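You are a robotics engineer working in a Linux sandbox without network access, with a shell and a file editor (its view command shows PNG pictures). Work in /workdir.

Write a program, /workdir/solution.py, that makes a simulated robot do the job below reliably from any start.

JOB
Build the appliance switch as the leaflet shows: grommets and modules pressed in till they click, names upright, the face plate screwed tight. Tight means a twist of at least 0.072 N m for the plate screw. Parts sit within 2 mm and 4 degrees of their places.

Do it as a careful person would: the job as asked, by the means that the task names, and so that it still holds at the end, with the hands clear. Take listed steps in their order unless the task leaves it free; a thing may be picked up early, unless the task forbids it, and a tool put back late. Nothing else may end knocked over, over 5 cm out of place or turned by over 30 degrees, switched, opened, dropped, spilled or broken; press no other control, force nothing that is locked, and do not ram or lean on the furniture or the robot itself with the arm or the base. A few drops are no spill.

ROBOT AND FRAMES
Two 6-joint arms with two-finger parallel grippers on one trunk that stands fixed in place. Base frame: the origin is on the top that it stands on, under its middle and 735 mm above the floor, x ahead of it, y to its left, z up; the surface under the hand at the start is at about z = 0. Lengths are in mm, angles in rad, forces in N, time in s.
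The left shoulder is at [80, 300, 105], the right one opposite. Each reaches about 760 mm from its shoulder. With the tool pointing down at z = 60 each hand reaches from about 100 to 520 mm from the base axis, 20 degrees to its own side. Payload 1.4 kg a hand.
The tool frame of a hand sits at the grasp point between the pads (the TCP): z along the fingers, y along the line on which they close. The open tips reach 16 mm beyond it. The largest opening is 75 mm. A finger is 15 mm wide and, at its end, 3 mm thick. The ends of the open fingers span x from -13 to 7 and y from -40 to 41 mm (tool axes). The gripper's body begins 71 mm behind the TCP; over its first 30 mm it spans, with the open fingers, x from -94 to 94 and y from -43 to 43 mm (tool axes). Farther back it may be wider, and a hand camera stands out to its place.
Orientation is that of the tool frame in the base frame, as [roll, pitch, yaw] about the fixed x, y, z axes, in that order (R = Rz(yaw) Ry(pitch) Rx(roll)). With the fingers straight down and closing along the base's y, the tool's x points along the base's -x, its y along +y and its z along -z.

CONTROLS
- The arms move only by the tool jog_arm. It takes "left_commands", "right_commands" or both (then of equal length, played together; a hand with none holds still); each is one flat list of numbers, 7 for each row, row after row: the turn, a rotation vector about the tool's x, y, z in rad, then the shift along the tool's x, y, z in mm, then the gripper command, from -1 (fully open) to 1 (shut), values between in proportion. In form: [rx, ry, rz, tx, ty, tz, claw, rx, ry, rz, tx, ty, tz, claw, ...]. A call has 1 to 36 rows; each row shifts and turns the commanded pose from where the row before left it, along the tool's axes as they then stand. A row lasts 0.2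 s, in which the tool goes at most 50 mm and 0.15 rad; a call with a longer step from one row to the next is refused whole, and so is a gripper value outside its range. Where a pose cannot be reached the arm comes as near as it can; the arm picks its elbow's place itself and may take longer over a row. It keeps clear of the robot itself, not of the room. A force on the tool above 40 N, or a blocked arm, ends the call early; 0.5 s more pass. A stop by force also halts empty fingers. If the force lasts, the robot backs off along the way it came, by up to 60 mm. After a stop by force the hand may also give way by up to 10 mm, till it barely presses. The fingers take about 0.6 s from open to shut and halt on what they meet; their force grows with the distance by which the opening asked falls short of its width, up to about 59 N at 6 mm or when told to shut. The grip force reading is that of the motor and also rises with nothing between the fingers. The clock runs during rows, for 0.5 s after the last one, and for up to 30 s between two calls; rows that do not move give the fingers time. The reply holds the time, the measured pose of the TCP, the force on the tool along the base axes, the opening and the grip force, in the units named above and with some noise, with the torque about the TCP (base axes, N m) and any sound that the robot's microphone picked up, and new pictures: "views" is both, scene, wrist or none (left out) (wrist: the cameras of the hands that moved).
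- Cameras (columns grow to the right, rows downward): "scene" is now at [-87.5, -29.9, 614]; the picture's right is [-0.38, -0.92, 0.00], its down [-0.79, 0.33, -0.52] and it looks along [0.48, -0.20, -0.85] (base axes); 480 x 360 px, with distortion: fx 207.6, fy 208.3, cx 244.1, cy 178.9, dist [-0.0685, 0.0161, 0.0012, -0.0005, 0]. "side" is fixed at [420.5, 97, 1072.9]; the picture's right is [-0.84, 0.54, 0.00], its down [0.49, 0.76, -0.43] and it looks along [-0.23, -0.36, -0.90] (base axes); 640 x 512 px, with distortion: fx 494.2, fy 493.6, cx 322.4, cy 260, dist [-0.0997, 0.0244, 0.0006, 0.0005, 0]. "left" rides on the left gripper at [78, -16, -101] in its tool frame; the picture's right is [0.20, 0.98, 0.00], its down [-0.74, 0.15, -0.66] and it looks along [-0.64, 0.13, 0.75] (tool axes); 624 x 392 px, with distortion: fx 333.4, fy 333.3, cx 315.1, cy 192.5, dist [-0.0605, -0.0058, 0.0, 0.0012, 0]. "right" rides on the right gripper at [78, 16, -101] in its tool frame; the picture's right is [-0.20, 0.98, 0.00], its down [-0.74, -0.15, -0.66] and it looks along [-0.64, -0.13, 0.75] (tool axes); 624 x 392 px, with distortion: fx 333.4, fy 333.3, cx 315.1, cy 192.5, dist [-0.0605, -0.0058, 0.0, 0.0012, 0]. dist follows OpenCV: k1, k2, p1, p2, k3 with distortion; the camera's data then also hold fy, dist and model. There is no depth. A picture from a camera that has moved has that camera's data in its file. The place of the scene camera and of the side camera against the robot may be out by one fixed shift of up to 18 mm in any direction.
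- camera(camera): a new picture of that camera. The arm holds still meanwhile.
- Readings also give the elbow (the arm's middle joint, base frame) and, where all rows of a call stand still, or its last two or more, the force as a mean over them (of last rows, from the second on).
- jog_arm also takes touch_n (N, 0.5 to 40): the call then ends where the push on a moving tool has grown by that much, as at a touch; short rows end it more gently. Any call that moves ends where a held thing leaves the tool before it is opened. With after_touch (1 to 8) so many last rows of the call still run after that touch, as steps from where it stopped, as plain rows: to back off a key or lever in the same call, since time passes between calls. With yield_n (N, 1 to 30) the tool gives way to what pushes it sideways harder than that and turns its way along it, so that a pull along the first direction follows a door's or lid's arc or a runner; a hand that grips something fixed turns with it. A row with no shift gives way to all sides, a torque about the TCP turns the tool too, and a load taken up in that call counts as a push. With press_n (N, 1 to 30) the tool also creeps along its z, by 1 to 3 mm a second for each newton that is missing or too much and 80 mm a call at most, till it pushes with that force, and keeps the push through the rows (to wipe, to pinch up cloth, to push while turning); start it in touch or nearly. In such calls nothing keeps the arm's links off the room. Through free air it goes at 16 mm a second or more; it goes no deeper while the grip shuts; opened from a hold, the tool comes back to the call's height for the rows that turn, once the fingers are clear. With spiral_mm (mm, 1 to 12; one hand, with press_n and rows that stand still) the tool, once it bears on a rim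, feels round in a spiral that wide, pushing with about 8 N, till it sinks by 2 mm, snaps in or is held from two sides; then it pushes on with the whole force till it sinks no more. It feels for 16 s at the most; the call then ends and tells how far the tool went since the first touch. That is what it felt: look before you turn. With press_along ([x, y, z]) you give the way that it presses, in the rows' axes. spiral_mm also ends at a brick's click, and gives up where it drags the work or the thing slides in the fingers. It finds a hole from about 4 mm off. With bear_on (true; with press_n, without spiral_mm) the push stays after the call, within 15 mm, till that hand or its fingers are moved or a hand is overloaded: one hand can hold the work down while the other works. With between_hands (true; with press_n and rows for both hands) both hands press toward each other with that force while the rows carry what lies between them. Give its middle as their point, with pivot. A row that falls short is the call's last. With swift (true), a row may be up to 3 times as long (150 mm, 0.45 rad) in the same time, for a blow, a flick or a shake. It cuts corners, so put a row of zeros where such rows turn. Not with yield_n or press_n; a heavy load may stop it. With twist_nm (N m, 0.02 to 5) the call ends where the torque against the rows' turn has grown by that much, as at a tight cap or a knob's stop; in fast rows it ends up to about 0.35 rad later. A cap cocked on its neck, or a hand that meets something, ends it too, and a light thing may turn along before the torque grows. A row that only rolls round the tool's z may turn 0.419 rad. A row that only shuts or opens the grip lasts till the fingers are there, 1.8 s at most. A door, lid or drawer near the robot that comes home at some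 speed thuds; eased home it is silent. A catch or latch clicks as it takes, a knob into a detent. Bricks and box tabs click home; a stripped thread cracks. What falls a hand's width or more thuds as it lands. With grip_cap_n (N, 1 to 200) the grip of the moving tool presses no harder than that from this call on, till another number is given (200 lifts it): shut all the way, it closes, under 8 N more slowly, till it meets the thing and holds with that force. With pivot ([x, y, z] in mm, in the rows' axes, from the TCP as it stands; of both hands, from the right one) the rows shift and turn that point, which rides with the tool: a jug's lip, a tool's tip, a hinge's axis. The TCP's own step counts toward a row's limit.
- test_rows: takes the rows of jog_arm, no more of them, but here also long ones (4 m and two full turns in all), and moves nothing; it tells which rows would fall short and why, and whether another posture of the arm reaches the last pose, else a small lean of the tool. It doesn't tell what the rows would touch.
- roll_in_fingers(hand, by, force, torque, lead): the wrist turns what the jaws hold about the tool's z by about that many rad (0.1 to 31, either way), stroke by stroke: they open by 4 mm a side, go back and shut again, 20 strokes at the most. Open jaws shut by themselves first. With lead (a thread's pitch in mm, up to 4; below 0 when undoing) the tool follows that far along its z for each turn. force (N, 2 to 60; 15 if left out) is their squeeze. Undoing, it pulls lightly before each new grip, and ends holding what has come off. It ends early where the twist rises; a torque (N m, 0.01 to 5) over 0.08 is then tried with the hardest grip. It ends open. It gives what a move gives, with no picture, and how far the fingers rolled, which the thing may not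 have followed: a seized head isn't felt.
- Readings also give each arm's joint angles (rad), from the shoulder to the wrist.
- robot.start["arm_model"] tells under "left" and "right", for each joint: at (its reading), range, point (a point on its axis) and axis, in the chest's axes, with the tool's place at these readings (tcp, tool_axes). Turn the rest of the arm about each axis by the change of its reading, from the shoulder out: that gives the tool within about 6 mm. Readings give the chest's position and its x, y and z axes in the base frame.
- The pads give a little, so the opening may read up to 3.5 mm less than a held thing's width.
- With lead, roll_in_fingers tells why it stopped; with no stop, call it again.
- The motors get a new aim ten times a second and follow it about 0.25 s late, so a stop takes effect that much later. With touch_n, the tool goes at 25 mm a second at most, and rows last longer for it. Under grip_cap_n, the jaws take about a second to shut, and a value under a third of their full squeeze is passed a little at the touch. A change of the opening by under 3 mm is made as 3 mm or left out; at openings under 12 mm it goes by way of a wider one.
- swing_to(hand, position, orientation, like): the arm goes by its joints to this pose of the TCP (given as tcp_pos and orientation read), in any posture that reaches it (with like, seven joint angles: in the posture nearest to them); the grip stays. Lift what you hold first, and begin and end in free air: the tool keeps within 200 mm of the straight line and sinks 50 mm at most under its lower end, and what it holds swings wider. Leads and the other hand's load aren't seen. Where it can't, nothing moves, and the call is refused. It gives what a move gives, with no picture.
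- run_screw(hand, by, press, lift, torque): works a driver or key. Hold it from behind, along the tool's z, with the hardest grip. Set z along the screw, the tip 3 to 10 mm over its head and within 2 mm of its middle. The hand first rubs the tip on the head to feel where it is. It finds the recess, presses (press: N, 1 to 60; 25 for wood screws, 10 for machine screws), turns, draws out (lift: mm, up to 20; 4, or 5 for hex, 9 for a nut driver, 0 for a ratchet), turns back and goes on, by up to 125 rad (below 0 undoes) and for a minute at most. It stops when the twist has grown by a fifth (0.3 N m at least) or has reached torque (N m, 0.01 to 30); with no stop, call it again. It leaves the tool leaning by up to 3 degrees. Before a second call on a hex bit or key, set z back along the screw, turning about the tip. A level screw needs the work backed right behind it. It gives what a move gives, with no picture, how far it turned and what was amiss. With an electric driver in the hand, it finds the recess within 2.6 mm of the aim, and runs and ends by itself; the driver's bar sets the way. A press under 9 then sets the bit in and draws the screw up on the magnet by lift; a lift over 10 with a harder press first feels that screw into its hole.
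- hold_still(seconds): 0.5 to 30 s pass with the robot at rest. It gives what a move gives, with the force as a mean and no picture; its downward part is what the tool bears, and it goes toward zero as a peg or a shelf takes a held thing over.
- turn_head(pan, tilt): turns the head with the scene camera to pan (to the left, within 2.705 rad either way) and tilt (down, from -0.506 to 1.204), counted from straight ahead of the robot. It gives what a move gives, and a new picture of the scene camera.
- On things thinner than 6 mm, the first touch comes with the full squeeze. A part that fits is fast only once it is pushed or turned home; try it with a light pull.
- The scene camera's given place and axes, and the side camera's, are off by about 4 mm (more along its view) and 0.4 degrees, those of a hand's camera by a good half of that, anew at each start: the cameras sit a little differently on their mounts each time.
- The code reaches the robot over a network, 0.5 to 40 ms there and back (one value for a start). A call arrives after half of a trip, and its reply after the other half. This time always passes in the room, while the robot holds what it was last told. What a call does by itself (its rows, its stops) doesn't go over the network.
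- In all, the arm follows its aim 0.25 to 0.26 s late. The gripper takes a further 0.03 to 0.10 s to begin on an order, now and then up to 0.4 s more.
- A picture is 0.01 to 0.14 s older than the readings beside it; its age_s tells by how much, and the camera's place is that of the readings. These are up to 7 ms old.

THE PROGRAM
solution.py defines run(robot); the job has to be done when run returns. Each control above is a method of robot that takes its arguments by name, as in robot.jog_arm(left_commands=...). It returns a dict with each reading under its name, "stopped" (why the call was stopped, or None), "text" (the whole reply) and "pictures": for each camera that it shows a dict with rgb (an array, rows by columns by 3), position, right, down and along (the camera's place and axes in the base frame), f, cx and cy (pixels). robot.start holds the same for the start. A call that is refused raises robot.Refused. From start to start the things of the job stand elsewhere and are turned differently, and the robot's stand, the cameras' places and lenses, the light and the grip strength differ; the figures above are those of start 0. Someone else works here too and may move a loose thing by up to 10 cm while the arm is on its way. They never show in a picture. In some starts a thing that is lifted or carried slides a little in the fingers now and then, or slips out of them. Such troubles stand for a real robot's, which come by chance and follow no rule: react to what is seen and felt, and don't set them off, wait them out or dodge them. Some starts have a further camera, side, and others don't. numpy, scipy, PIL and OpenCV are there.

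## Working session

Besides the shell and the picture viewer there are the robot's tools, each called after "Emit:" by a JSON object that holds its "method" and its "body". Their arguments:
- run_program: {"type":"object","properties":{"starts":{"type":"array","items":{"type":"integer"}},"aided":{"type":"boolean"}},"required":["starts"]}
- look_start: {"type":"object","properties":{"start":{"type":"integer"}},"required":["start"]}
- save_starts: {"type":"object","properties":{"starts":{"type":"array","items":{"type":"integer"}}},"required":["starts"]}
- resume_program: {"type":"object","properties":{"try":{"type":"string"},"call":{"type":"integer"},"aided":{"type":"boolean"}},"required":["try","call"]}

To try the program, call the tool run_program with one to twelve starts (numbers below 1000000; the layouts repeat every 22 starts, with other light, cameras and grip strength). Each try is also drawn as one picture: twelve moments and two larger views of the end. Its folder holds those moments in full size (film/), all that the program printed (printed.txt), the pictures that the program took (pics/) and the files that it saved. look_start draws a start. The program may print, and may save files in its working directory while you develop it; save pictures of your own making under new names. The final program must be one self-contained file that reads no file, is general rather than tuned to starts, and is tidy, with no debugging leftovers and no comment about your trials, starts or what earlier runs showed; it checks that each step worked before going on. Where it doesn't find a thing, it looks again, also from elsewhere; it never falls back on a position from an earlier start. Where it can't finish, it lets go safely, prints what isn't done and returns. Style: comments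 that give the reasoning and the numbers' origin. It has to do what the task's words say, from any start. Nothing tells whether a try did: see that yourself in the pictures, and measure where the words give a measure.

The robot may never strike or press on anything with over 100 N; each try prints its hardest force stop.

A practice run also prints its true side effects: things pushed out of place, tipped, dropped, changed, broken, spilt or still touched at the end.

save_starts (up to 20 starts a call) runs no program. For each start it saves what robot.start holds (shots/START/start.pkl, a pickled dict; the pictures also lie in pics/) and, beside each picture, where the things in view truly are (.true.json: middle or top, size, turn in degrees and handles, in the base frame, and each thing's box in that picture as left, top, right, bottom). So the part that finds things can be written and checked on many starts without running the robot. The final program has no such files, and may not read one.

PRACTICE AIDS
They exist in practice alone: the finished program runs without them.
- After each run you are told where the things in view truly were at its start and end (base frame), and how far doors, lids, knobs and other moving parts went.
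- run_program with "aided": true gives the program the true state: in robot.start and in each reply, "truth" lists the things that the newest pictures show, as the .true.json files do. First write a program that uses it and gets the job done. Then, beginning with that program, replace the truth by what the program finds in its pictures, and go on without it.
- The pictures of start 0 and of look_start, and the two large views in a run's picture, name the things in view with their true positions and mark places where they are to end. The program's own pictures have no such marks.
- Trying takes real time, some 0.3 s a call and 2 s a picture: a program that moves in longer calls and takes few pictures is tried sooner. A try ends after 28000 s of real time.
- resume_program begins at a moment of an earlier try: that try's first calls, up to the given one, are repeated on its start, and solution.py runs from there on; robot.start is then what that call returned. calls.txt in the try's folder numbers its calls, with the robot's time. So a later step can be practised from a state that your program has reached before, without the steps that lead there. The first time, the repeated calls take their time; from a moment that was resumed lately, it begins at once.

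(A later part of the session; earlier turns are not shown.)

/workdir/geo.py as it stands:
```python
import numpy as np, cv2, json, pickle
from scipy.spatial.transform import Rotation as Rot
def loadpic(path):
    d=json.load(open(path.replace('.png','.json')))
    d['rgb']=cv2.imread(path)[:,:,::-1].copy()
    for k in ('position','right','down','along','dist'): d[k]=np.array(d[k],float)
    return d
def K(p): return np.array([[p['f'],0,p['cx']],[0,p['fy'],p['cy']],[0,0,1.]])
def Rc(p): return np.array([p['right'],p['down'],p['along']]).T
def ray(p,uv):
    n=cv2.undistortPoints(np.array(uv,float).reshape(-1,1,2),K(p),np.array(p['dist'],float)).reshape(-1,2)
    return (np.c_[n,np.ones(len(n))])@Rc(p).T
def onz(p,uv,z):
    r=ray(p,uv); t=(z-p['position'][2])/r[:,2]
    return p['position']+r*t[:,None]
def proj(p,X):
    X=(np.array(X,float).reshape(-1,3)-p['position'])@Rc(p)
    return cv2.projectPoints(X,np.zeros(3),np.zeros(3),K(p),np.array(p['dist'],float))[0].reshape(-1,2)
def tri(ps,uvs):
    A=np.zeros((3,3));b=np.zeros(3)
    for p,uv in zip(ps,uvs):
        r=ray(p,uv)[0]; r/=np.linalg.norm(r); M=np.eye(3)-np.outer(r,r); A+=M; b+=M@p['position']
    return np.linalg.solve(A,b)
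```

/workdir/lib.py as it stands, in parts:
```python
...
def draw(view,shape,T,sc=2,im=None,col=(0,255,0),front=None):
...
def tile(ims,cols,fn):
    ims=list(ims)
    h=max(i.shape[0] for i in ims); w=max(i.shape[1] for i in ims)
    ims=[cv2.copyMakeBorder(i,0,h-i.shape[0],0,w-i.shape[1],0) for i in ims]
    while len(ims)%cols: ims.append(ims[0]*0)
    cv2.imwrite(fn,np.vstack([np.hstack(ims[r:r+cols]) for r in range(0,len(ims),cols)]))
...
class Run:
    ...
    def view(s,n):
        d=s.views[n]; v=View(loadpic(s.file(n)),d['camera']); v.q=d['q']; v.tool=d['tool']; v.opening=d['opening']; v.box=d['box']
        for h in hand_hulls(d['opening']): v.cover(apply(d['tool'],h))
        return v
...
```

Emit:
{"method": "run_program", "body": {"starts": [152,140,141,142,143,144,145,146], "aided": true}}

```text
start 152: the program ran to its end; ended at 435 s after 264 calls; force stops 0; side effects: none; picture: runs/062_start152/film.png
truly, at the start (base frame, mm): grid yoke middle [175.0, -88.0, 22.0], turned -90.0 degrees; grid yoke middle [253.0, -89.0, 22.0], turned -90.0 degrees; face plate middle [380.0, -90.0, 22.0], turned -90.0 degrees; cable grommet middle [429.0, -449.0, 8.0], turned -112.0 degrees; cable grommet middle [425.0, -506.0, 8.0], turned -115.0 degrees; oven switch module middle [187.0, -419.0, 17.0], turned -90.0 degrees; hob switch module middle [182.0, -543.0, 17.0], turned -102.0 degrees; hood switch module middle [302.0, -652.0, 17.0], turned -104.0 degrees; boiling tap switch module middle [233.0, -470.0, 17.0], turned -90.0 degrees; fridge switch module middle [143.0, -593.0, 17.0], turned -107.0 degrees; freezer switch module middle [308.0, -516.0, 17.0], turned -104.0 degrees; dishwasher switch module middle [117.0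, -418.0, 17.0], turned -105.0 degrees; wine cooler switch module middle [305.0, -440.0, 17.0], turned -94.0 degrees; leg socket middle [356.0, 243.0, 28.0], turned -90.0 degrees; levelling foot middle [465.0, 243.0, 21.0], turned -90.0 degrees; socket block middle [310.0, 243.0, 9.0], turned -90.0 degrees
truly, at the end (base frame, mm): grid yoke middle [323.0, -295.0, 52.0], turned -90.0 degrees; grid yoke middle [387.0, -295.0, 52.0], turned -90.0 degrees; face plate middle [380.0, -90.0, 22.0], turned -90.0 degrees; cable grommet middle [367.0, -267.0, 23.0], turned -172.0 degrees; cable grommet middle [367.0, -323.0, 23.0], turned -25.0 degrees; oven switch module middle [187.0, -419.0, 17.0], turned -90.0 degrees; hob switch module middle [182.0, -543.0, 17.0], turned -102.0 degrees; hood switch module middle [302.0, -652.0, 17.0], turned -104.0 degrees; boiling tap switch module middle [387.0, -335.0, 56.0], turned -91.0 degrees; fridge switch module middle [143.0, -593.0, 17.0], turned -107.0 degrees; freezer switch module middle [308.0, -516.0, 17.0], turned -104.0 degrees; dishwasher switch module middle [117.0, -418.0, 17.0], turned -105.0 degrees; wine cooler switch module middle [305.0, -440.0, 17.0], turned -94.0 degrees; leg socket middle [356.0, 243.0, 28.0], turned -90.0 degrees; levelling foot middle [465.0, 243.0, 21.0], turned -90.0 degrees; socket block middle [310.0, 243.0, 9.0], turned -90.0 degrees
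truly, parts that move: way bar (green end pushed in: it drives in; red: o slides from -5 (shut) to 5 (open) mm: 5 at the start, 5 to 5 on the way, 5 at the end; electric cross screwdriver shaft turns from 0 (shut) to 360 (open) degrees: -0 at the start, -0 to -0 on the way, -0 at the end
The switch is built.

start 140: the program ran to its end; ended at 371 s after 217 calls; force stops 0; side effects: none; picture: runs/062_start140/film.png
truly, at the start (base frame, mm): grid yoke middle [214.0, -59.0, 22.0], turned -98.0 degrees; grid yoke middle [291.0, -69.0, 22.0], turned -98.0 degrees; face plate middle [417.0, -86.0, 22.0], turned -98.0 degrees; cable grommet middle [408.0, -469.0, 8.0], turned -92.0 degrees; cable grommet middle [408.0, -520.0, 8.0], turned -114.0 degrees; oven switch module middle [342.0, -519.0, 17.0], turned -84.0 degrees; hob switch module middle [252.0, -569.0, 17.0], turned -63.0 degrees; hood switch module middle [353.0, -667.0, 17.0], turned -121.0 degrees; boiling tap switch module middle [159.0, -365.0, 17.0], turned -84.0 degrees; fridge switch module middle [143.0, -602.0, 17.0], turned -75.0 degrees; freezer switch module middle [399.0, -580.0, 17.0], turned -96.0 degrees; dishwasher switch module middle [179.0, -505.0, 17.0], turned -68.0 degrees; wine cooler switch module middle [297.0, -466.0, 17.0], turned -111.0 degrees; plate screw middle [475.0, -546.0, 21.0], turned -72.0 degrees; leg socket middle [356.0, 243.0, 28.0], turned -90.0 degrees; levelling foot middle [465.0, 243.0, 21.0], turned -90.0 degrees
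truly, at the end (base frame, mm): grid yoke middle [214.0, -59.0, 22.0], turned -98.0 degrees; grid yoke middle [291.0, -69.0, 22.0], turned -98.0 degrees; face plate middle [417.0, -86.0, 22.0], turned -98.0 degrees; cable grommet middle [408.0, -469.0, 8.0], turned -92.0 degrees; cable grommet middle [408.0, -520.0, 8.0], turned -114.0 degrees; oven switch module middle [357.0, -517.0, 17.0], turned -75.0 degrees; hob switch module middle [112.0, -475.0, 17.0], turned -32.0 degrees; hood switch module middle [353.0, -667.0, 17.0], turned -121.0 degrees; boiling tap switch module middle [156.0, -364.0, 17.0], turned -83.0 degrees; fridge switch module middle [143.0, -602.0, 17.0], turned -75.0 degrees; freezer switch module middle [399.0, -580.0, 17.0], turned -96.0 degrees; dishwasher switch module middle [179.0, -505.0, 17.0], turned -68.0 degrees; wine cooler switch module middle [148.0, -418.0, 19.0], turned -26.0 degrees; leg socket middle [356.0, 243.0, 28.0], turned -90.0 degrees; levelling foot middle [465.0, 243.0, 21.0], turned -90.0 degrees; socket block middle [310.0, 243.0, 9.0], turned -90.0 degrees
tap module: test drop
hob module: test drop
hob module: the fallen module is not where it was seen
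wine module: test drop
wine module: not known
wine module: not known
wine module: not known
wine module: not known
given up wine module
quick end

start 141: the program ran to its end; ended at 212 s after 114 calls; force stops 0; side effects: none; picture: runs/062_start141/film.png
truly, at the start (base frame, mm): grid yoke middle [187.0, -91.0, 22.0], turned -85.0 degrees; grid yoke middle [265.0, -85.0, 22.0], turned -85.0 degrees; face plate middle [392.0, -75.0, 22.0], turned -85.0 degrees; cable grommet middle [398.0, -441.0, 8.0], turned -86.0 degrees; cable grommet middle [385.0, -495.0, 8.0], turned -86.0 degrees; oven switch module middle [328.0, -517.0, 17.0], turned -104.0 degrees; hob switch module middle [182.0, -582.0, 17.0], turned -113.0 degrees; hood switch module middle [306.0, -639.0, 17.0], turned -106.0 degrees; boiling tap switch module middle [141.0, -389.0, 17.0], turned -84.0 degrees; fridge switch module middle [225.0, -637.0, 17.0], turned -122.0 degrees; freezer switch module middle [295.0, -584.0, 17.0], turned -61.0 degrees; dishwasher switch module middle [176.0, -463.0, 17.0], turned -112.0 degrees; wine cooler switch module middle [278.0, -462.0, 17.0], turned -85.0 degrees; leg socket middle [356.0, 243.0, 28.0], turned -90.0 degrees; levelling foot middle [465.0, 243.0, 21.0], turned -90.0 degrees; socket block middle [310.0, 243.0, 9.0], turned -90.0 degrees
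truly, at the end (base frame, mm): grid yoke middle [187.0, -91.0, 22.0], turned -85.0 degrees; grid yoke middle [265.0, -85.0, 22.0], turned -85.0 degrees; face plate middle [392.0, -75.0, 22.0], turned -85.0 degrees; cable grommet middle [398.0, -441.0, 8.0], turned -86.0 degrees; cable grommet middle [385.0, -495.0, 8.0], turned -86.0 degrees; oven switch module middle [328.0, -517.0, 17.0], turned -104.0 degrees; hob switch module middle [182.0, -582.0, 17.0], turned -113.0 degrees; hood switch module middle [306.0, -639.0, 17.0], turned -106.0 degrees; boiling tap switch module middle [223.0, -391.0, 12.0], turned -3.0 degrees; fridge switch module middle [225.0, -637.0, 17.0], turned -122.0 degrees; freezer switch module middle [295.0, -584.0, 17.0], turned -61.0 degrees; dishwasher switch module middle [176.0, -463.0, 17.0], turned -112.0 degrees; wine cooler switch module middle [278.0, -462.0, 17.0], turned -85.0 degrees; leg socket middle [356.0, 243.0, 28.0], turned -90.0 degrees; levelling foot middle [465.0, 243.0, 21.0], turned -90.0 degrees; socket block middle [310.0, 243.0, 9.0], turned -90.0 degrees
tap module: test drop
tap module: not known
tap module: the fallen module is not where it was seen
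tap module: not known
tap module: not known
given up tap module
quick end

start 142: the program ran to its end; ended at 86 s after 46 calls; force stops 0; side effects: none; picture: runs/062_start142/film.png
truly, at the start (base frame, mm): grid yoke middle [169.0, -83.0, 22.0], turned -87.0 degrees; grid yoke middle [247.0, -79.0, 22.0], turned -87.0 degrees; face plate middle [374.0, -73.0, 22.0], turned -87.0 degrees; cable grommet middle [388.0, -456.0, 8.0], turned -105.0 degrees; cable grommet middle [389.0, -528.0, 8.0], turned -102.0 degrees; oven switch module middle [298.0, -515.0, 17.0], turned -58.0 degrees; hob switch module middle [169.0, -540.0, 17.0], turned -110.0 degrees; hood switch module middle [338.0, -675.0, 17.0], turned -103.0 degrees; boiling tap switch module middle [185.0, -420.0, 17.0], turned -109.0 degrees; fridge switch module middle [237.0, -579.0, 17.0], turned -121.0 degrees; freezer switch module middle [357.0, -604.0, 17.0], turned -73.0 degrees; dishwasher switch module middle [227.0, -484.0, 17.0], turned -88.0 degrees; wine cooler switch module middle [306.0, -442.0, 17.0], turned -89.0 degrees; leg socket middle [356.0, 243.0, 28.0], turned -90.0 degrees; levelling foot middle [465.0, 243.0, 21.0], turned -90.0 degrees; socket block middle [310.0, 243.0, 9.0], turned -90.0 degrees
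truly, at the end (base frame, mm): grid yoke middle [169.0, -83.0, 22.0], turned -87.0 degrees; grid yoke middle [247.0, -79.0, 22.0], turned -87.0 degrees; face plate middle [374.0, -73.0, 22.0], turned -87.0 degrees; cable grommet middle [388.0, -456.0, 8.0], turned -105.0 degrees; cable grommet middle [389.0, -528.0, 8.0], turned -102.0 degrees; oven switch module middle [298.0, -515.0, 17.0], turned -58.0 degrees; hob switch module middle [169.0, -540.0, 17.0], turned -110.0 degrees; hood switch module middle [338.0, -675.0, 17.0], turned -103.0 degrees; boiling tap switch module middle [177.0, -366.0, 17.0], turned -110.0 degrees; fridge switch module middle [237.0, -579.0, 17.0], turned -121.0 degrees; freezer switch module middle [357.0, -604.0, 17.0], turned -73.0 degrees; dishwasher switch module middle [227.0, -484.0, 17.0], turned -88.0 degrees; wine cooler switch module middle [306.0, -442.0, 17.0], turned -89.0 degrees; leg socket middle [356.0, 243.0, 28.0], turned -90.0 degrees; levelling foot middle [465.0, 243.0, 21.0], turned -90.0 degrees; socket block middle [310.0, 243.0, 9.0], turned -90.0 degrees
tap module: the module is not where it was seen
tap module: not known
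tap module: not known
tap module: not known
tap module: not known
given up tap module
quick end

start 143: the program ran to its end; ended at 349 s after 200 calls; force stops 0; side effects: none; picture: runs/062_start143/film.png
truly, at the start (base frame, mm): grid yoke middle [187.0, -98.0, 22.0], turned -90.0 degrees; grid yoke middle [265.0, -99.0, 22.0], turned -90.0 degrees; face plate middle [392.0, -100.0, 22.0], turned -90.0 degrees; cable grommet middle [352.0, -447.0, 8.0], turned -85.0 degrees; cable grommet middle [392.0, -528.0, 8.0], turned -83.0 degrees; oven switch module middle [307.0, -511.0, 17.0], turned -77.0 degrees; hob switch module middle [256.0, -575.0, 17.0], turned -85.0 degrees; hood switch module middle [393.0, -592.0, 17.0], turned -103.0 degrees; boiling tap switch module middle [182.0, -467.0, 17.0], turned -78.0 degrees; fridge switch module middle [208.0, -647.0, 17.0], turned -94.0 degrees; freezer switch module middle [335.0, -571.0, 17.0], turned -101.0 degrees; dishwasher switch module middle [220.0, -517.0, 17.0], turned -80.0 degrees; wine cooler switch module middle [272.0, -445.0, 17.0], turned -82.0 degrees; leg socket middle [356.0, 243.0, 28.0], turned -90.0 degrees; levelling foot middle [465.0, 243.0, 21.0], turned -90.0 degrees; socket block middle [310.0, 243.0, 9.0], turned -90.0 degrees
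truly, at the end (base frame, mm): grid yoke middle [187.0, -98.0, 22.0], turned -90.0 degrees; grid yoke middle [265.0, -99.0, 22.0], turned -90.0 degrees; face plate middle [392.0, -100.0, 22.0], turned -90.0 degrees; cable grommet middle [355.0, -448.0, 8.0], turned -78.0 degrees; cable grommet middle [392.0, -528.0, 8.0], turned -83.0 degrees; oven switch module middle [331.0, -522.0, 17.0], turned -57.0 degrees; hob switch module middle [277.0, -490.0, 12.0], turned -42.0 degrees; hood switch module middle [393.0, -592.0, 17.0], turned -103.0 degrees; boiling tap switch module middle [181.0, -466.0, 17.0], turned -78.0 degrees; fridge switch module middle [208.0, -647.0, 17.0], turned -94.0 degrees; freezer switch module middle [335.0, -571.0, 17.0], turned -101.0 degrees; dishwasher switch module middle [220.0, -517.0, 17.0], turned -80.0 degrees; wine cooler switch module middle [274.0, -439.0, 17.0], turned -98.0 degrees; leg socket middle [356.0, 243.0, 28.0], turned -90.0 degrees; levelling foot middle [465.0, 243.0, 21.0], turned -90.0 degrees; socket block middle [310.0, 243.0, 9.0], turned -90.0 degrees
tap module: test drop
hob module: test drop
hob module: the module is not where it was seen
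hob module: no module is to be found
hob module: no module is to be found
hob module: no module is to be found
given up hob module
quick end

start 144: the program ran to its end; ended at 140 s after 87 calls; force stops 0; side effects: gs module4 is still touched; picture: runs/062_start144/film.png
truly, at the start (base frame, mm): grid yoke middle [228.0, -92.0, 22.0], turned -89.0 degrees; grid yoke middle [306.0, -90.0, 22.0], turned -89.0 degrees; face plate middle [433.0, -87.0, 22.0], turned -89.0 degrees; cable grommet middle [398.0, -465.0, 8.0], turned -94.0 degrees; cable grommet middle [395.0, -511.0, 8.0], turned -94.0 degrees; oven switch module middle [198.0, -372.0, 17.0], turned -93.0 degrees; hob switch module middle [127.0, -530.0, 17.0], turned -81.0 degrees; hood switch module middle [354.0, -639.0, 17.0], turned -70.0 degrees; boiling tap switch module middle [182.0, -450.0, 17.0], turned -62.0 degrees; fridge switch module middle [216.0, -604.0, 17.0], turned -51.0 degrees; freezer switch module middle [337.0, -512.0, 17.0], turned -79.0 degrees; dishwasher switch module middle [292.0, -562.0, 17.0], turned -75.0 degrees; wine cooler switch module middle [311.0, -443.0, 17.0], turned -88.0 degrees; leg socket middle [356.0, 243.0, 28.0], turned -90.0 degrees; levelling foot middle [465.0, 243.0, 21.0], turned -90.0 degrees; socket block middle [310.0, 243.0, 9.0], turned -90.0 degrees
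truly, at the end (base frame, mm): grid yoke middle [228.0, -92.0, 22.0], turned -89.0 degrees; grid yoke middle [306.0, -90.0, 22.0], turned -89.0 degrees; face plate middle [433.0, -87.0, 22.0], turned -89.0 degrees; cable grommet middle [398.0, -465.0, 8.0], turned -94.0 degrees; cable grommet middle [395.0, -511.0, 8.0], turned -94.0 degrees; oven switch module middle [194.0, -362.0, 17.0], turned -72.0 degrees; hob switch module middle [127.0, -530.0, 17.0], turned -81.0 degrees; hood switch module middle [354.0, -639.0, 17.0], turned -70.0 degrees; boiling tap switch module middle [203.0, -467.0, 103.0], turned 126.0 degrees; fridge switch module middle [216.0, -604.0, 17.0], turned -51.0 degrees; freezer switch module middle [337.0, -512.0, 17.0], turned -79.0 degrees; dishwasher switch module middle [292.0, -562.0, 17.0], turned -75.0 degrees; wine cooler switch module middle [311.0, -443.0, 17.0], turned -88.0 degrees; plate screw middle [452.0, -462.0, 21.0], turned -82.0 degrees; plate screw middle [458.0, -502.0, 21.0], turned -82.0 degrees; leg socket middle [356.0, 243.0, 28.0], turned -90.0 degrees
tap module: test drop
tap module: a pose was out of reach
On the way up: it found no way there; nothing moved
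On the way up: it found no way there; nothing moved
tap module: a pose was out of reach
On the way up: it found no way there; nothing moved
On the way up: it found no way there; nothing moved
tap module: a pose was out of reach
On the way up: it found no way there; nothing moved
On the way up: it found no way there; nothing moved
On the way up: a pose was out of reach
On the way up: a pose was out of reach
given up tap module
quick end

start 145: the program ran to its end; ended at 218 s after 108 calls; force stops 0; side effects: none; picture: runs/062_start145/film.png
truly, at the start (base frame, mm): grid yoke middle [162.0, -90.0, 22.0], turned -87.0 degrees; grid yoke middle [240.0, -86.0, 22.0], turned -87.0 degrees; face plate middle [366.0, -81.0, 22.0], turned -87.0 degrees; cable grommet middle [340.0, -466.0, 8.0], turned -124.0 degrees; cable grommet middle [435.0, -510.0, 8.0], turned -122.0 degrees; oven switch module middle [336.0, -518.0, 17.0], turned -82.0 degrees; hob switch module middle [142.0, -519.0, 17.0], turned -64.0 degrees; hood switch module middle [318.0, -637.0, 17.0], turned -78.0 degrees; boiling tap switch module middle [183.0, -373.0, 17.0], turned -88.0 degrees; fridge switch module middle [191.0, -595.0, 17.0], turned -99.0 degrees; freezer switch module middle [294.0, -583.0, 17.0], turned -75.0 degrees; dishwasher switch module middle [279.0, -532.0, 17.0], turned -89.0 degrees; wine cooler switch module middle [254.0, -480.0, 17.0], turned -114.0 degrees; leg socket middle [356.0, 243.0, 28.0], turned -90.0 degrees; levelling foot middle [465.0, 243.0, 21.0], turned -90.0 degrees; socket block middle [310.0, 243.0, 9.0], turned -90.0 degrees
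truly, at the end (base frame, mm): grid yoke middle [162.0, -90.0, 22.0], turned -87.0 degrees; grid yoke middle [240.0, -86.0, 22.0], turned -87.0 degrees; face plate middle [366.0, -81.0, 22.0], turned -87.0 degrees; cable grommet middle [340.0, -466.0, 8.0], turned -124.0 degrees; cable grommet middle [435.0, -510.0, 8.0], turned -122.0 degrees; oven switch module middle [336.0, -518.0, 17.0], turned -82.0 degrees; hob switch module middle [142.0, -519.0, 17.0], turned -64.0 degrees; hood switch module middle [318.0, -637.0, 17.0], turned -78.0 degrees; boiling tap switch module middle [125.0, -426.0, 12.0], turned 105.0 degrees; fridge switch module middle [191.0, -595.0, 17.0], turned -99.0 degrees; freezer switch module middle [294.0, -583.0, 17.0], turned -75.0 degrees; dishwasher switch module middle [279.0, -532.0, 17.0], turned -89.0 degrees; wine cooler switch module middle [254.0, -480.0, 17.0], turned -114.0 degrees; plate screw middle [490.0, -467.0, 21.0], turned -76.0 degrees; plate screw middle [500.0, -505.0, 21.0], turned -76.0 degrees; leg socket middle [356.0, 243.0, 28.0], turned -90.0 degrees
tap module: test drop
tap module: not known
tap module: not known
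tap module: not known
tap module: not known
given up tap module
quick end

start 146: the program ran to its end; ended at 89 s after 46 calls; force stops 0; side effects: none; picture: runs/062_start146/film.png
truly, at the start (base frame, mm): grid yoke middle [105.0, -62.0, 22.0], turned -98.0 degrees; grid yoke middle [182.0, -73.0, 22.0], turned -98.0 degrees; face plate middle [308.0, -92.0, 22.0], turned -98.0 degrees; cable grommet middle [390.0, -455.0, 8.0], turned -90.0 degrees; cable grommet middle [364.0, -508.0, 8.0], turned -81.0 degrees; oven switch module middle [311.0, -504.0, 17.0], turned -98.0 degrees; hob switch module middle [163.0, -523.0, 17.0], turned -67.0 degrees; hood switch module middle [325.0, -630.0, 17.0], turned -70.0 degrees; boiling tap switch module middle [172.0, -332.0, 17.0], turned -84.0 degrees; fridge switch module middle [148.0, -619.0, 17.0], turned -57.0 degrees; freezer switch module middle [246.0, -467.0, 17.0], turned -99.0 degrees; dishwasher switch module middle [186.0, -399.0, 17.0], turned -99.0 degrees; wine cooler switch module middle [328.0, -446.0, 17.0], turned -88.0 degrees; leg socket middle [356.0, 243.0, 28.0], turned -90.0 degrees; levelling foot middle [465.0, 243.0, 21.0], turned -90.0 degrees; socket block middle [310.0, 243.0, 9.0], turned -90.0 degrees
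truly, at the end (base frame, mm): grid yoke middle [105.0, -62.0, 22.0], turned -98.0 degrees; grid yoke middle [182.0, -73.0, 22.0], turned -98.0 degrees; face plate middle [308.0, -92.0, 22.0], turned -98.0 degrees; cable grommet middle [390.0, -455.0, 8.0], turned -90.0 degrees; cable grommet middle [364.0, -508.0, 8.0], turned -81.0 degrees; oven switch module middle [311.0, -504.0, 17.0], turned -98.0 degrees; hob switch module middle [163.0, -523.0, 17.0], turned -67.0 degrees; hood switch module middle [325.0, -630.0, 17.0], turned -70.0 degrees; boiling tap switch module middle [187.0, -283.0, 17.0], turned -85.0 degrees; fridge switch module middle [148.0, -619.0, 17.0], turned -57.0 degrees; freezer switch module middle [246.0, -467.0, 17.0], turned -99.0 degrees; dishwasher switch module middle [186.0, -399.0, 17.0], turned -99.0 degrees; wine cooler switch module middle [328.0, -446.0, 17.0], turned -88.0 degrees; plate screw middle [437.0, -480.0, 21.0], turned -75.0 degrees; plate screw middle [447.0, -519.0, 21.0], turned -75.0 degrees; leg socket middle [356.0, 243.0, 28.0], turned -90.0 degrees
tap module: the module is not where it was seen
tap module: not known
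tap module: not known
tap module: not known
tap module: not known
given up tap module
quick end
```

```bash
cd /workdir; for s in 152 140 141 143 144 145; do echo "#### $s"; sed -n '/== tap/,$p' runs/062_start$s/notes.txt | grep -v -E "see_box|held 0|see_entry" | cut -c1-210 | head -$([ $s = 152 ] && echo 14 || echo 75); done
```

```text
#### 152
[221 v58 362s] == tap module call 221
[221 v58 362s]   plan_grasp [ 229. -472.    2.] yaw -90 z [ 0. -0. -1.] aside 0 open 52 room 23.7
[224 v59 371s]   confirm module 1.00/1.0 [-1.6 -0.  -0.7 -4.9  1.2 -6.6] [0.7  0.57 0.06]
[224 v59 371s]   plan_grasp [ 227. -472.    1.] yaw -91 z [ 0. -0. -1.] aside 0 open 52 room 22.8
[226 v60 373s]   confirm module 0.92/1.0 [  0.1  -0.1   1.3 -10.6   1.2  -0.1] [0.81 0.65 0.05]
[229 v61 375s]   confirm module 0.85/1.0 [ -0.5   0.1   0.  -11.5   0.9  -1.3] [0.78 0.62 0.04]
[230 v61 376s]   shut_on 36.90 59.80 held [ 0.8  0.  38.1] off 1.05
[233 v62 378s]   pick done
[251 v66 418s]   line_up [  1.2  -0.3   8.   -4.6 -28.5   0.1] shift [0. 0.]
[258 v67 426s]   press [ 0.2 -1.6  0.6  0.6  8.  -9.9] snap F 14.70
[262 v67 430s]   insert done
[262 v67 430s]   sits True
#### 140
[35 v15 75s] == tap module call 35
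[36 v15 75s]   plan_grasp [ 147. -366.    0.] yaw -84 z [ 0. -0. -1.] aside 0 open 52 room 22.2
[38 v16 78s]   confirm module 0.98/1.0 [ 1.5 -0.7  0.4 -6.3 -0.2  3.2] [0.7  0.56 0.04]
[39 v16 78s]   plan_grasp [ 148. -367.    1.] yaw -84 z [ 0. -0. -1.] aside 0 open 52 room 22.5
[41 v17 80s]   confirm module 0.88/1.0 [-0.5  1.   0.4 -8.4  4.1 -4.6] [0.85 0.68 0.03]
[44 v18 83s]   confirm module 0.86/1.0 [-0.5 -0.5  0.8 -8.4 -3.  -1.1] [0.88 0.69 0.03]
[45 v18 84s]   shut_on 37.10 58.40 held [-3.2  0.  35.4] off 1.12
[48 v19 86s]   pick done
[50 v19 91s]   DROP 0.25 [ 214. -365.   88.] 0.55 0.00
[51 v19 93s]   !! line_up test drop
[52 v19 94s]   sits False 0.88/1.0 [-0.5  1.   0.4 -8.4  4.1 -4.6]
[54 v20 97s]   find_tipped last [ 214. -365.   88.] -> None 8 8 [([203.0, -357.0, 17.0], -126.0, 0, [0.0, 35.0])]
[55 v20 97s]   plan_grasp [ 194. -358.   -0.] yaw -126 z [ 0. -0. -1.] aside 0 open 52 room 21.6
[57 v21 103s]   confirm module 0.88/1.0 [-1.7 -0.2  1.1 -7.5  1.4 -7.1] [0.91 0.73 0.12]
[58 v21 103s]   plan_grasp [ 192. -358.    1.] yaw -126 z [ 0. -0. -1.] aside 0 open 52 room 22.6
[60 v22 105s]   confirm module 0.88/1.0 [-0.2  0.8  0.4 -5.2  6.2  1.7] [0.82 0.65 0.1 ]
[65 v23 109s]   confirm module 0.82/1.0 [-0.7 -0.3 -0.  -9.8  3.9 -1.9] [0.83 0.68 0.06]
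[66 v23 110s]   shut_on 37.10 58.20 held [-1.8  0.  37. ] off 1.60
[69 v24 112s]   pick done
[69 v24 112s] RECOVERED
[69 v24 112s]   down at [ 146. -367.    2.] tilt 0.01 tool z [-0.02  0.01 -1.  ] room 22.8
[76 v24 123s]   put_back done
[76 v24 123s] == hob module call 76
[76 v24 123s]   plan_grasp [ 239. -573.    2.] yaw -63 z [ 0. -0. -1.] aside 0 open 52 room 24.4
[78 v25 126s]   confirm module 0.96/1.0 [  0.5   0.4   0.6 -10.7   0.5   3.9] [0.66 0.3  0.07]
[78 v25 126s]   plan_grasp [ 240. -572.    3.] yaw -63 z [ 0. -0. -1.] aside 0 open 52 room 24.6
[80 v26 128s]   confirm module 0.81/1.0 [ 0.1  1.3  0.1 -8.2  4.4  3.9] [0.74 0.34 0.06]
[83 v27 131s]   confirm module 0.84/1.0 [ 0.1 -0.5  0.4 -8.9 -6.4 -3.7] [0.77 0.34 0.08]
[84 v27 132s]   shut_on 37.10 58.20 held [-0.9  0.  36.5] off -0.10
[87 v28 134s]   pick done
[89 v28 139s]   DROP 0.20 [ 245. -497.   89.] -0.64 0.60
[90 v28 141s]   !! line_up test drop
[91 v28 142s]   sits False 0.93/0.8 [-0.3 -0.4 -0.5 12.9  2.1 -5.2]
[93 v29 144s]   find_tipped last [ 245. -497.   89.] -> (2, array([ 303.8, -550.9,    4.3]), -46, 0) 7 8 [([326.0, -550.0, 12.0], 46.0, 86, [-1.0, 26.0])]
[93 v29 144s]   plan_grasp [ 304. -551.    4.] yaw -136 z [-0.    0.56 -0.83] aside 0 open 39 room 14.2
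[95 v30 151s]   !! confirm the fallen module is not where it was seen
[98 v30 154s]   sits False 0.67/1.0 [  1.2   0.6  -6.2  16.2 -45.7  26.9]
[100 v31 159s]   find_tipped last [ 245. -497.   89.] -> (1, array([ 302. , -547.3,   18.9]), -44, 1) 7 8 [([326.0, -550.0, 12.0], 46.0, 86, [-1.0, 26.0])]
[100 v31 159s]   plan_grasp [ 302. -547.   19.] yaw -134 z [-0.    0.56 -0.83] aside 0 open 52 room 21.0
[102 v32 166s]   confirm fallen module 0.88/0.9 [ -0.   -0.   -7.2  16.5 -17.2   7. ] 
[102 v32 166s]   plan_grasp [ 311. -556.   12.] yaw -134 z [-0.    0.56 -0.83] aside 0 open 52 room 13.8
[104 v33 168s]   confirm fallen module 0.78/1.0 [ -0.6   1.   -3.6  14.4 -20.1  10.9] 
[109 v34 172s]   confirm fallen module 0.79/1.0 [ -0.7   0.2   0.5  15.9 -18.4  -8.9] 
[110 v34 174s]   shut_on 37.00 58.10 held [-3.7 -0.  18.9] off -0.98
[113 v35 176s]   pick done
[113 v35 176s]   down at [  99. -476.   21.] tilt 1.35 tool z [ 0.6  -0.37 -0.71] room 8.7
[121 v35 194s]   put_back done
[121 v35 194s]   sits False 0.86/0.7 [  0.    0.1   0.3  25.  -18.    3.3]
[123 v36 198s]   find_tipped last [  99. -476.    0.] -> None 8 8 [([106.0, -470.0, 17.0], 147.0, 0, [0.0, 35.0])]
[124 v36 198s]   plan_grasp [  94. -472.    0.] yaw 147 z [-0.   0.1 -1. ] aside 0 open 52 room 21.4
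[126 v37 205s]   confirm module 0.95/1.0 [ 0.5  0.4  3.1 -9.1 -0.3 -4.9] [0.7  0.36 0.19]
[127 v37 205s]   plan_grasp [  94. -472.    3.] yaw 147 z [-0.   0.1 -1. ] aside 0 open 52 room 24.2
[129 v38 207s]   confirm module 0.88/1.0 [ 0.6  0.4  0.5 -7.7  1.7  3. ] [0.7  0.31 0.05]
[136 v39 213s]   confirm module 0.86/1.0 [-0.6  0.4  0.  -5.8  2.8 -3. ] [0.55 0.24 0.04]
[137 v39 214s]   shut_on 37.20 57.90 held [-3.6  0.  36.1] off 1.38
[140 v40 216s]   pick done
[140 v40 216s] RECOVERED
[140 v40 216s]   down at [  99. -476.    0.] tilt 0.00 tool z [-0.09  0.03 -1.  ] room 19.8
[148 v40 234s]   put_back done
[148 v40 234s] == wine module call 148
[148 v40 234s]   plan_grasp [ 286. -469.    1.] yaw -111 z [ 0. -0. -1.] aside 0 open 52 room 12.4
[150 v41 239s]   confirm module 0.98/1.0 [-1.2  1.2  0.5 -6.8  1.  -9. ] [0.37 0.26 0.51]
[150 v41 239s]   plan_grasp [ 285. -468.    1.] yaw -112 z [ 0. -0. -1.] aside 0 open 52 room 13.7
[152 v42 240s]   confirm module 0.86/1.0 [-0.5  0.2  0.5 -8.4  4.2  1.9] [0.32 0.23 0.45]
[156 v43 244s]   confirm module 0.89/1.0 [  0.    1.    0.4   1.5  -4.1 -14.1] [0.3  0.19 0.44]
[157 v43 245s]   shut_on 37.10 57.90 held [-0.5  0.  37.1] off -0.69
[160 v44 247s]   pick done
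[162 v44 252s]   DROP 0.12 [ 279. -448.   88.] -0.62 0.60
[163 v44 254s]   !! line_up test drop
[164 v44 254s]   sits False 0.91/0.8 [ -0.3   0.1   0.1   4.3 -12.3  -0.7]
[176 v50 282s]   find_tipped last [ 279. -448.   88.] -> None 7 8 [([148.0, -418.0, 19.0], -26.0, 83, [-2.0, 40.0])]
[176 v50 282s]   !! pick not known
[177 v50 284s]   sits False 0.61/0.9 [ 1.4  1.1 -1.9 -5.8  2.4 29.3]
[189 v56 310s]   find_tipped last [ 279. -448.   88.] -> None 7 8 [([148.0, -418.0, 19.0], -26.0, 83, [-2.0, 40.0])]
[189 v56 310s]   !! pick not known
#### 141
[38 v16 82s] == tap module call 38
[39 v16 82s]   plan_grasp [ 144. -386.   -0.] yaw -83 z [ 0. -0. -1.] aside 0 open 52 room 21.5
[41 v17 85s]   confirm module 0.98/1.0 [-0.9 -1.5  1.3 -5.6  8.8  7.3] [0.68 0.53 0.09]
[43 v17 85s]   plan_grasp [ 143. -388.    1.] yaw -82 z [-0.   0.1 -1. ] aside 0 open 52 room 22.1
[45 v18 87s]   confirm module 0.94/1.0 [ 0.1  0.7  0.3 -4.9  8.9 -4.5] [0.74 0.59 0.07]
[50 v19 91s]   confirm module 0.96/1.0 [ 0.5 -1.7 -0.2 -2.4  1.7  2.9] [0.74 0.58 0.05]
[51 v19 92s]   shut_on 37.10 53.40 held [-4.6  0.  36.8] off 0.36
[54 v20 94s]   pick done
[56 v20 98s]   DROP 0.15 [ 199. -382.   86.] 0.56 0.00
[57 v20 100s]   !! line_up test drop
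[58 v20 101s]   sits False 0.96/1.0 [ 0.5 -1.7 -0.2 -2.4  1.7  2.9]
[70 v26 130s]   find_tipped last [ 199. -382.   86.] -> None 7 8 [([223.0, -391.0, 12.0], -3.0, 86, [-1.0, 26.0])]
[70 v26 130s]   !! pick not known
[71 v26 132s]   sits False 0.57/1.0 [ -2.    0.4   0.8 -11.2   3.   75.5]
[77 v29 145s]   find_tipped last [ 199. -382.   86.] -> (2, array([ 207.4, -391.3,   21.1]), -93, 0) 7 8 [([223.0, -391.0, 12.0], -3.0, 86, [-1.0, 26.0])]
[82 v29 145s]   plan_grasp [ 207. -391.   21.] yaw -3 z [ 0.    0.3  -0.96] aside 0 open 39 room 33.2
[84 v30 149s]   !! confirm the fallen module is not where it was seen
[87 v30 151s]   sits False 0.53/1.0 [ -1.7  -0.4   0.7   0.7   4.9 -17. ]
[99 v36 179s]   find_tipped last [ 199. -382.   86.] -> None 7 8 [([223.0, -391.0, 12.0], -3.0, 86, [-1.0, 26.0])]
[99 v36 179s]   !! pick not known
[100 v36 181s]   sits False 0.53/1.0 [-3.5  1.5  2.4 -2.5  1.8 43.5]
[112 v42 209s]   find_tipped last [ 199. -382.   86.] -> None 7 8 [([223.0, -391.0, 12.0], -3.0, 86, [-1.0, 26.0])]
[112 v42 209s]   !! pick not known
[113 v42 211s] GIVEN UP tap module: given up
#### 143
[36 v15 81s] == tap module call 36
[36 v15 81s]   plan_grasp [ 184. -469.    1.] yaw -79 z [ 0. -0. -1.] aside 0 open 52 room 21.6
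[38 v16 84s]   confirm module 0.91/1.0 [ -1.1  -0.5   1.  -11.1   1.6   0.5] [0.77 0.58 0.08]
[38 v16 84s]   plan_grasp [ 183. -470.    2.] yaw -79 z [ 0. -0. -1.] aside 0 open 52 room 21.8
[40 v17 86s]   confirm module 0.81/1.0 [  0.   -0.7  -0.5 -12.4   2.9  -4.2] [0.9  0.71 0.06]
[45 v18 90s]   confirm module 0.80/1.0 [  0.4   0.6  -0.1 -12.6  -0.4  -0.6] [0.89 0.71 0.06]
[46 v18 92s]   shut_on 37.10 56.80 held [-0.4  0.  37.5] off 1.30
[49 v19 94s]   pick done
[51 v19 98s]   DROP 0.33 [ 272. -432.   85.] 0.59 0.00
[52 v19 100s]   !! line_up test drop
[53 v19 101s]   sits False 0.41/0.9 [ -1.2   2.9   2.9 -19.7  -1.7  -7.6]
[55 v20 104s]   find_tipped last [ 272. -432.   85.] -> (0, array([ 327.5, -475.7,   -0.2]), -28, 1) 7 8 [([325.0, -472.0, 17.0], -115.0, 0, [0.0, 35.0])]
[55 v20 104s]   plan_grasp [ 327. -476.   -0.] yaw -118 z [ 0. -0. -1.] aside 0 open 52 room 5.5
[57 v21 110s]   confirm module 0.91/1.0 [-1.3  0.   2.   3.   3.9 39.9] [0.95 0.77 0.14]
[57 v21 110s]   plan_grasp [ 326. -476.    2.] yaw -115 z [ 0. -0. -1.] aside 0 open 52 room 6.9
[59 v22 112s]   confirm module 0.91/1.0 [ 0.3  0.9 -0.2 -7.4  3.8  0.6] [0.87 0.7  0.11]
[62 v23 115s]   confirm module 0.83/1.0 [ -0.2  -0.3  -0.1 -11.2   4.5  -1.8] [0.87 0.71 0.09]
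[63 v23 116s]   shut_on 37.10 57.30 held [ 0.2  0.  37.3] off 1.74
[66 v24 118s]   pick done
[66 v24 118s] RECOVERED
[66 v24 118s]   down at [ 182. -470.    1.] tilt 0.00 tool z [ 0.    0.02 -1.  ] room 20.2
[73 v24 129s]   put_back done
[73 v24 129s] == hob module call 73
[73 v24 129s]   plan_grasp [ 255. -580.    2.] yaw -86 z [ 0. -0. -1.] aside 0 open 52 room 23.7
[75 v25 131s]   confirm module 0.94/1.0 [ -0.3   0.6   0.2 -10.8   2.    5.2] [0.71 0.32 0.09]
[75 v25 131s]   plan_grasp [ 257. -579.    2.] yaw -85 z [ 0. -0. -1.] aside 0 open 52 room 23.7
[77 v26 133s]   confirm module 0.80/1.0 [ -0.    0.1   0.5 -15.    2.5  -4.4] [0.85 0.4  0.1 ]
[82 v27 138s]   confirm module 0.86/1.0 [  0.2  -0.2   0.  -15.5  -1.5   1.2] [0.8  0.37 0.07]
[83 v27 139s]   shut_on 37.10 56.50 held [ 0.2 -0.  38.6] off -0.49
[86 v28 141s]   pick done
[88 v28 146s]   DROP 0.08 [ 225. -505.   75.] 0.73 0.60
[89 v28 147s]   !! line_up test drop
[90 v28 148s]   sits False 0.39/0.9 [ -0.6   1.    4.5 -62.8  -7.4   2.7]
[92 v29 150s]   find_tipped last [ 225. -505.   75.] -> None 9 8 [([277.0, -490.0, 12.0], -42.0, 86, [-1.0, 26.0])]
[92 v29 150s]   plan_grasp [ 308. -515.    1.] yaw -77 z [ 0.  -0.1 -1. ] aside 0 open 52 room -7.3
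[94 v30 154s]   !! confirm the module is not where it was seen
[97 v30 158s]   sits False 0.35/0.5 [  1.    1.1  -0.5   1.    3.3 -34.3]
[99 v31 159s]   find_tipped last [ 225. -505.   75.] -> None 8 8 [([277.0, -490.0, 12.0], -42.0, 86, [-1.0, 26.0])]
[130 v46 217s]   !! pick no module is to be found
[131 v46 218s]   sits False 0.46/0.8 [-1.5 -0.6  2.6  9.4 -7.8 -7.6]
[133 v47 225s]   find_tipped last [ 225. -505.   75.] -> None 8 8 [([277.0, -490.0, 12.0], -42.0, 86, [-1.0, 26.0])]
[164 v62 282s]   !! pick no module is to be found
[165 v62 283s]   sits False 0.57/0.9 [ 0.   0.4 -0.2 16.2  4.9 -5.9]
[167 v63 290s]   find_tipped last [ 225. -505.   75.] -> None 8 8 [([277.0, -490.0, 12.0], -42.0, 86, [-1.0, 26.0])]
[198 v78 347s]   !! pick no module is to be found
[199 v78 348s] GIVEN UP hob module: given up
#### 144
[35 v15 78s] == tap module call 35
[36 v15 78s]   plan_grasp [ 170. -448.    0.] yaw -61 z [ 0. -0. -1.] aside 0 open 52 room 22.1
[38 v16 82s]   confirm module 0.96/1.0 [-1.4 -0.   1.1 -3.5  6.7 -3.5] [0.7  0.55 0.05]
[39 v16 82s]   plan_grasp [ 169. -448.    1.] yaw -62 z [ 0. -0. -1.] aside 0 open 52 room 23.1
[41 v17 84s]   confirm module 0.91/1.0 [ 0.1  0.1  0.7 -0.4  5.9  0.2] [0.75 0.6  0.04]
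[46 v18 88s]   confirm module 0.85/1.0 [-0.1  0.5 -0.1  7.6  5.7 -1.7] [0.8  0.63 0.05]
[47 v18 89s]   shut_on 36.90 58.10 held [ 0.1 -0.  37.6] off -0.30
[50 v19 92s]   pick done
[52 v19 95s]   DROP 0.04 [ 184. -433.   86.] 0.54 0.00
[53 v19 96s]   !! line_up test drop
[54 v19 97s]   sits False 0.91/1.0 [ 0.1  0.1  0.7 -0.4  5.9  0.2]
[56 v20 98s]   find_tipped last [ 184. -433.   86.] -> (1, array([ 248.6, -431.9,    3.3]), 5, 1) 7 8 [([262.0, -429.0, 12.0], 96.0, 86, [-1.0, 26.0])]
[56 v20 98s]   plan_grasp [ 249. -432.    3.] yaw -85 z [ 0.08  0.48 -0.87] aside 0 open 47 room 2.2
[58 v21 104s]   confirm fallen module 0.93/1.0 [ 1.5  0.2  7.1 -0.9  0.4 -2.3] 
[58 v21 104s]   plan_grasp [ 250. -432.   10.] yaw -85 z [ 0.16  0.47 -0.87] aside 0 open 47 room 3.6
[60 v22 106s]   confirm fallen module 0.88/1.0 [-0.6 -0.3 -0.1 -0.5 -0.2 -1.2] 
[63 v23 109s]   confirm fallen module 0.88/1.0 [ 0.   0.2 -1.6 -2.1 -0.2  1.6] 
[67 v24 112s]   confirm fallen module 0.92/1.0 [-0.1  0.2 -0.2 -1.4 -0.9  3.1] 
[68 v24 113s]   shut_on 38.80 57.80 held [-4.4 -0.  20.5] off -1.40
[71 v25 115s]   pick done
[71 v25 115s]   down at [ 197. -472.   20.] tilt 1.15 tool z [ 0.42 -0.48 -0.77] room 18.0
[72 v25 122s]   !! send a pose was out of reach
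[74 v25 126s]   down at [ 197. -472.   20.] tilt 1.15 tool z [ 0.42 -0.48 -0.77] room 18.0
[75 v25 129s]   !! send a pose was out of reach
[77 v25 133s]   down at [ 197. -472.   20.] tilt 1.15 tool z [ 0.42 -0.48 -0.77] room 18.0
[78 v25 136s]   !! send a pose was out of reach
[79 v25 138s]   !! send a pose was out of reach
[80 v25 140s]   !! send a pose was out of reach
[80 v25 140s] GIVEN UP the hand does not come clear
#### 145
[36 v15 78s] == tap module call 36
[37 v15 78s]   plan_grasp [ 181. -371.   -0.] yaw -88 z [ 0. -0. -1.] aside 0 open 52 room 21.9
[39 v16 81s]   confirm module 1.00/1.0 [ -0.2  -1.5   0.8 -10.2   3.3   0.6] [0.73 0.58 0.08]
[40 v16 81s]   plan_grasp [ 180. -372.    1.] yaw -88 z [ 0. -0. -1.] aside 0 open 52 room 22.7
[42 v17 82s]   confirm module 0.94/1.0 [  0.    0.5   0.8 -12.5   1.5   5.2] [0.84 0.68 0.08]
[47 v18 87s]   confirm module 0.96/1.0 [ -0.2   0.3  -0.6 -13.4  -0.5   4.6] [0.79 0.64 0.05]
[48 v18 88s]   shut_on 37.20 52.10 held [-1.6  0.  37.4] off 1.30
[51 v19 90s]   pick done
[53 v19 94s]   DROP 0.52 [ 290. -368.   84.] 0.58 0.60
[54 v19 95s]   !! line_up test drop
[55 v19 96s]   sits False 0.96/1.0 [ -0.2   0.3  -0.6 -13.4  -0.5   4.6]
[67 v25 126s]   find_tipped last [ 290. -368.   84.] -> None 7 8 [([125.0, -426.0, 12.0], 105.0, 86, [-1.0, 26.0])]
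[67 v25 126s]   !! pick not known
[68 v25 128s]   sits False 0.54/1.0 [  1.9   1.3  -1.3 -10.7   2.  -34. ]
[80 v31 156s]   find_tipped last [ 290. -368.   84.] -> None 7 8 [([125.0, -426.0, 12.0], 105.0, 86, [-1.0, 26.0])]
[80 v31 156s]   !! pick not known
[81 v31 158s]   sits False 0.56/0.7 [ 0.9  0.5 -1.2 11.1 -9.8 37. ]
[93 v37 186s]   find_tipped last [ 290. -368.   84.] -> None 7 8 [([125.0, -426.0, 12.0], 105.0, 86, [-1.0, 26.0])]
[93 v37 186s]   !! pick not known
[94 v37 188s]   sits False 0.67/0.6 [-0.7 -1.7 -0.2 10.5 -0.3 30.9]
[106 v43 216s]   find_tipped last [ 290. -368.   84.] -> None 7 8 [([125.0, -426.0, 12.0], 105.0, 86, [-1.0, 26.0])]
[106 v43 216s]   !! pick not known
[107 v43 218s] GIVEN UP tap module: given up
```

```bash
cd /workdir && cat > t119.py <<'E'
from lib import *
r=Run('062_start144')
for i in (71,72,73,74): print({k:v for k,v in r.log[i][2].items() if k not in('truth',) and not k.startswith('left')})
ims=[]
for d,ns in (('140',(29,31,34,36)),('141',(21,22,23)),('143',(29,)),('144',(20,24)),('145',(20,23))):
    r=Run('062_start'+d)
    for n in ns:
        im=draw(r.view(n),None,None,1); cv2.putText(im,f'{d} v{n}',(5,20),0,.7,(0,255,0),2); ims.append(im)
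tile(ims,3,'v/a.png')
E
python3 t119.py
```

```text
{'stopped': None, 'time': 121.9, 'right_tcp_pos': [190.3, -466.4, 113.9], 'right_orientation': [3.132, 0.726, 2.297], 'right_ft_force': [0.8, -1.0, 1.1], 'right_torque': [0.08, 0.0, 0.01], 'right_opening': 38.8, 'right_grip_force': 58.4, 'right_joint angles': [-0.953, -0.777, 0.0, 2.47, 0.726, 1.491, -0.08], 'right_elbow': [-36.1, -165.1, 293.2], 'right hand out of reach, approached as far as the arm can': "row 22 (row 22: the arm would meet the robot's body; short by 11.0 mm and 0.0 rad)", "right joints allow a turn about the tool's z of": [2.443, -2.094], 'chest position': [0.1, -0.1, 105.0], 'chest axes': [[1.0, 0.0, 0.0], [0.0, 1.0, 0.0], [0.0, 0.0, 1.0]], 'head pan, tilt': [-0.731, 1.087]}
{'stopped': None, 'time': 124.9, 'right_tcp_pos': [187.9, -464.6, 145.2], 'right_orientation': [-3.124, 0.886, 2.32], 'right_ft_force': [2.4, 2.1, 0.0], 'right_torque': [0.13, 0.04, -0.11], 'right_opening': 37.6, 'right_grip_force': 57.3, 'right_joint angles': [-0.965, -0.932, 0.0, 2.466, 0.726, 1.478, -0.091], 'right_elbow': [-49.1, -142.0, 261.9], "right joints allow a turn about the tool's z of": [2.443, -2.094], 'chest position': [0.1, -0.1, 105.0], 'chest axes': [[1.0, 0.0, 0.0], [0.0, 1.0, 0.0], [0.0, 0.0, 1.0]], 'head pan, tilt': [-0.731, 1.087]}
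{'stopped': None, 'time': 125.7, 'right_tcp_pos': [188.6, -464.2, 144.7], 'right_orientation': [-3.124, 0.883, 2.319], 'right_ft_force': [0.0, 0.0, -1.9], 'right_torque': [-0.08, -0.04, 0.02], 'right_opening': 37.6, 'right_grip_force': 57.6, 'right_joint angles': [-0.96, -0.93, 0.0, 2.466, 0.726, 1.482, -0.087], 'right_elbow': [-50.1, -143.0, 262.9], 'chest position': [0.1, -0.1, 105.0], 'chest axes': [[1.0, 0.0, 0.0], [0.0, 1.0, 0.0], [0.0, 0.0, 1.0]], 'head pan, tilt': [-0.731, 1.087]}
{'stopped': None, 'time': 128.8, 'right_tcp_pos': [189.2, -467.5, 112.5], 'right_orientation': [3.131, 0.722, 2.295], 'right_ft_force': [0.9, 4.3, -1.8], 'right_torque': [-0.02, -0.06, -0.08], 'right_opening': 37.6, 'right_grip_force': 57.5, 'right_joint angles': [-0.962, -0.771, 0.0, 2.473, 0.723, 1.485, -0.087], 'right_elbow': [-34.2, -165.1, 293.9], 'right hand out of reach, approached as far as the arm can': "row 4 (row 4: the arm would meet the robot's body; short by 9.0 mm and 0.017 rad)", "right joints allow a turn about the tool's z of": [2.443, -2.094], 'chest position': [0.1, -0.1, 105.0], 'chest axes': [[1.0, 0.0, 0.0], [0.0, 1.0, 0.0], [0.0, 0.0, 1.0]], 'head pan, tilt': [-0.731, 1.087]}
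```

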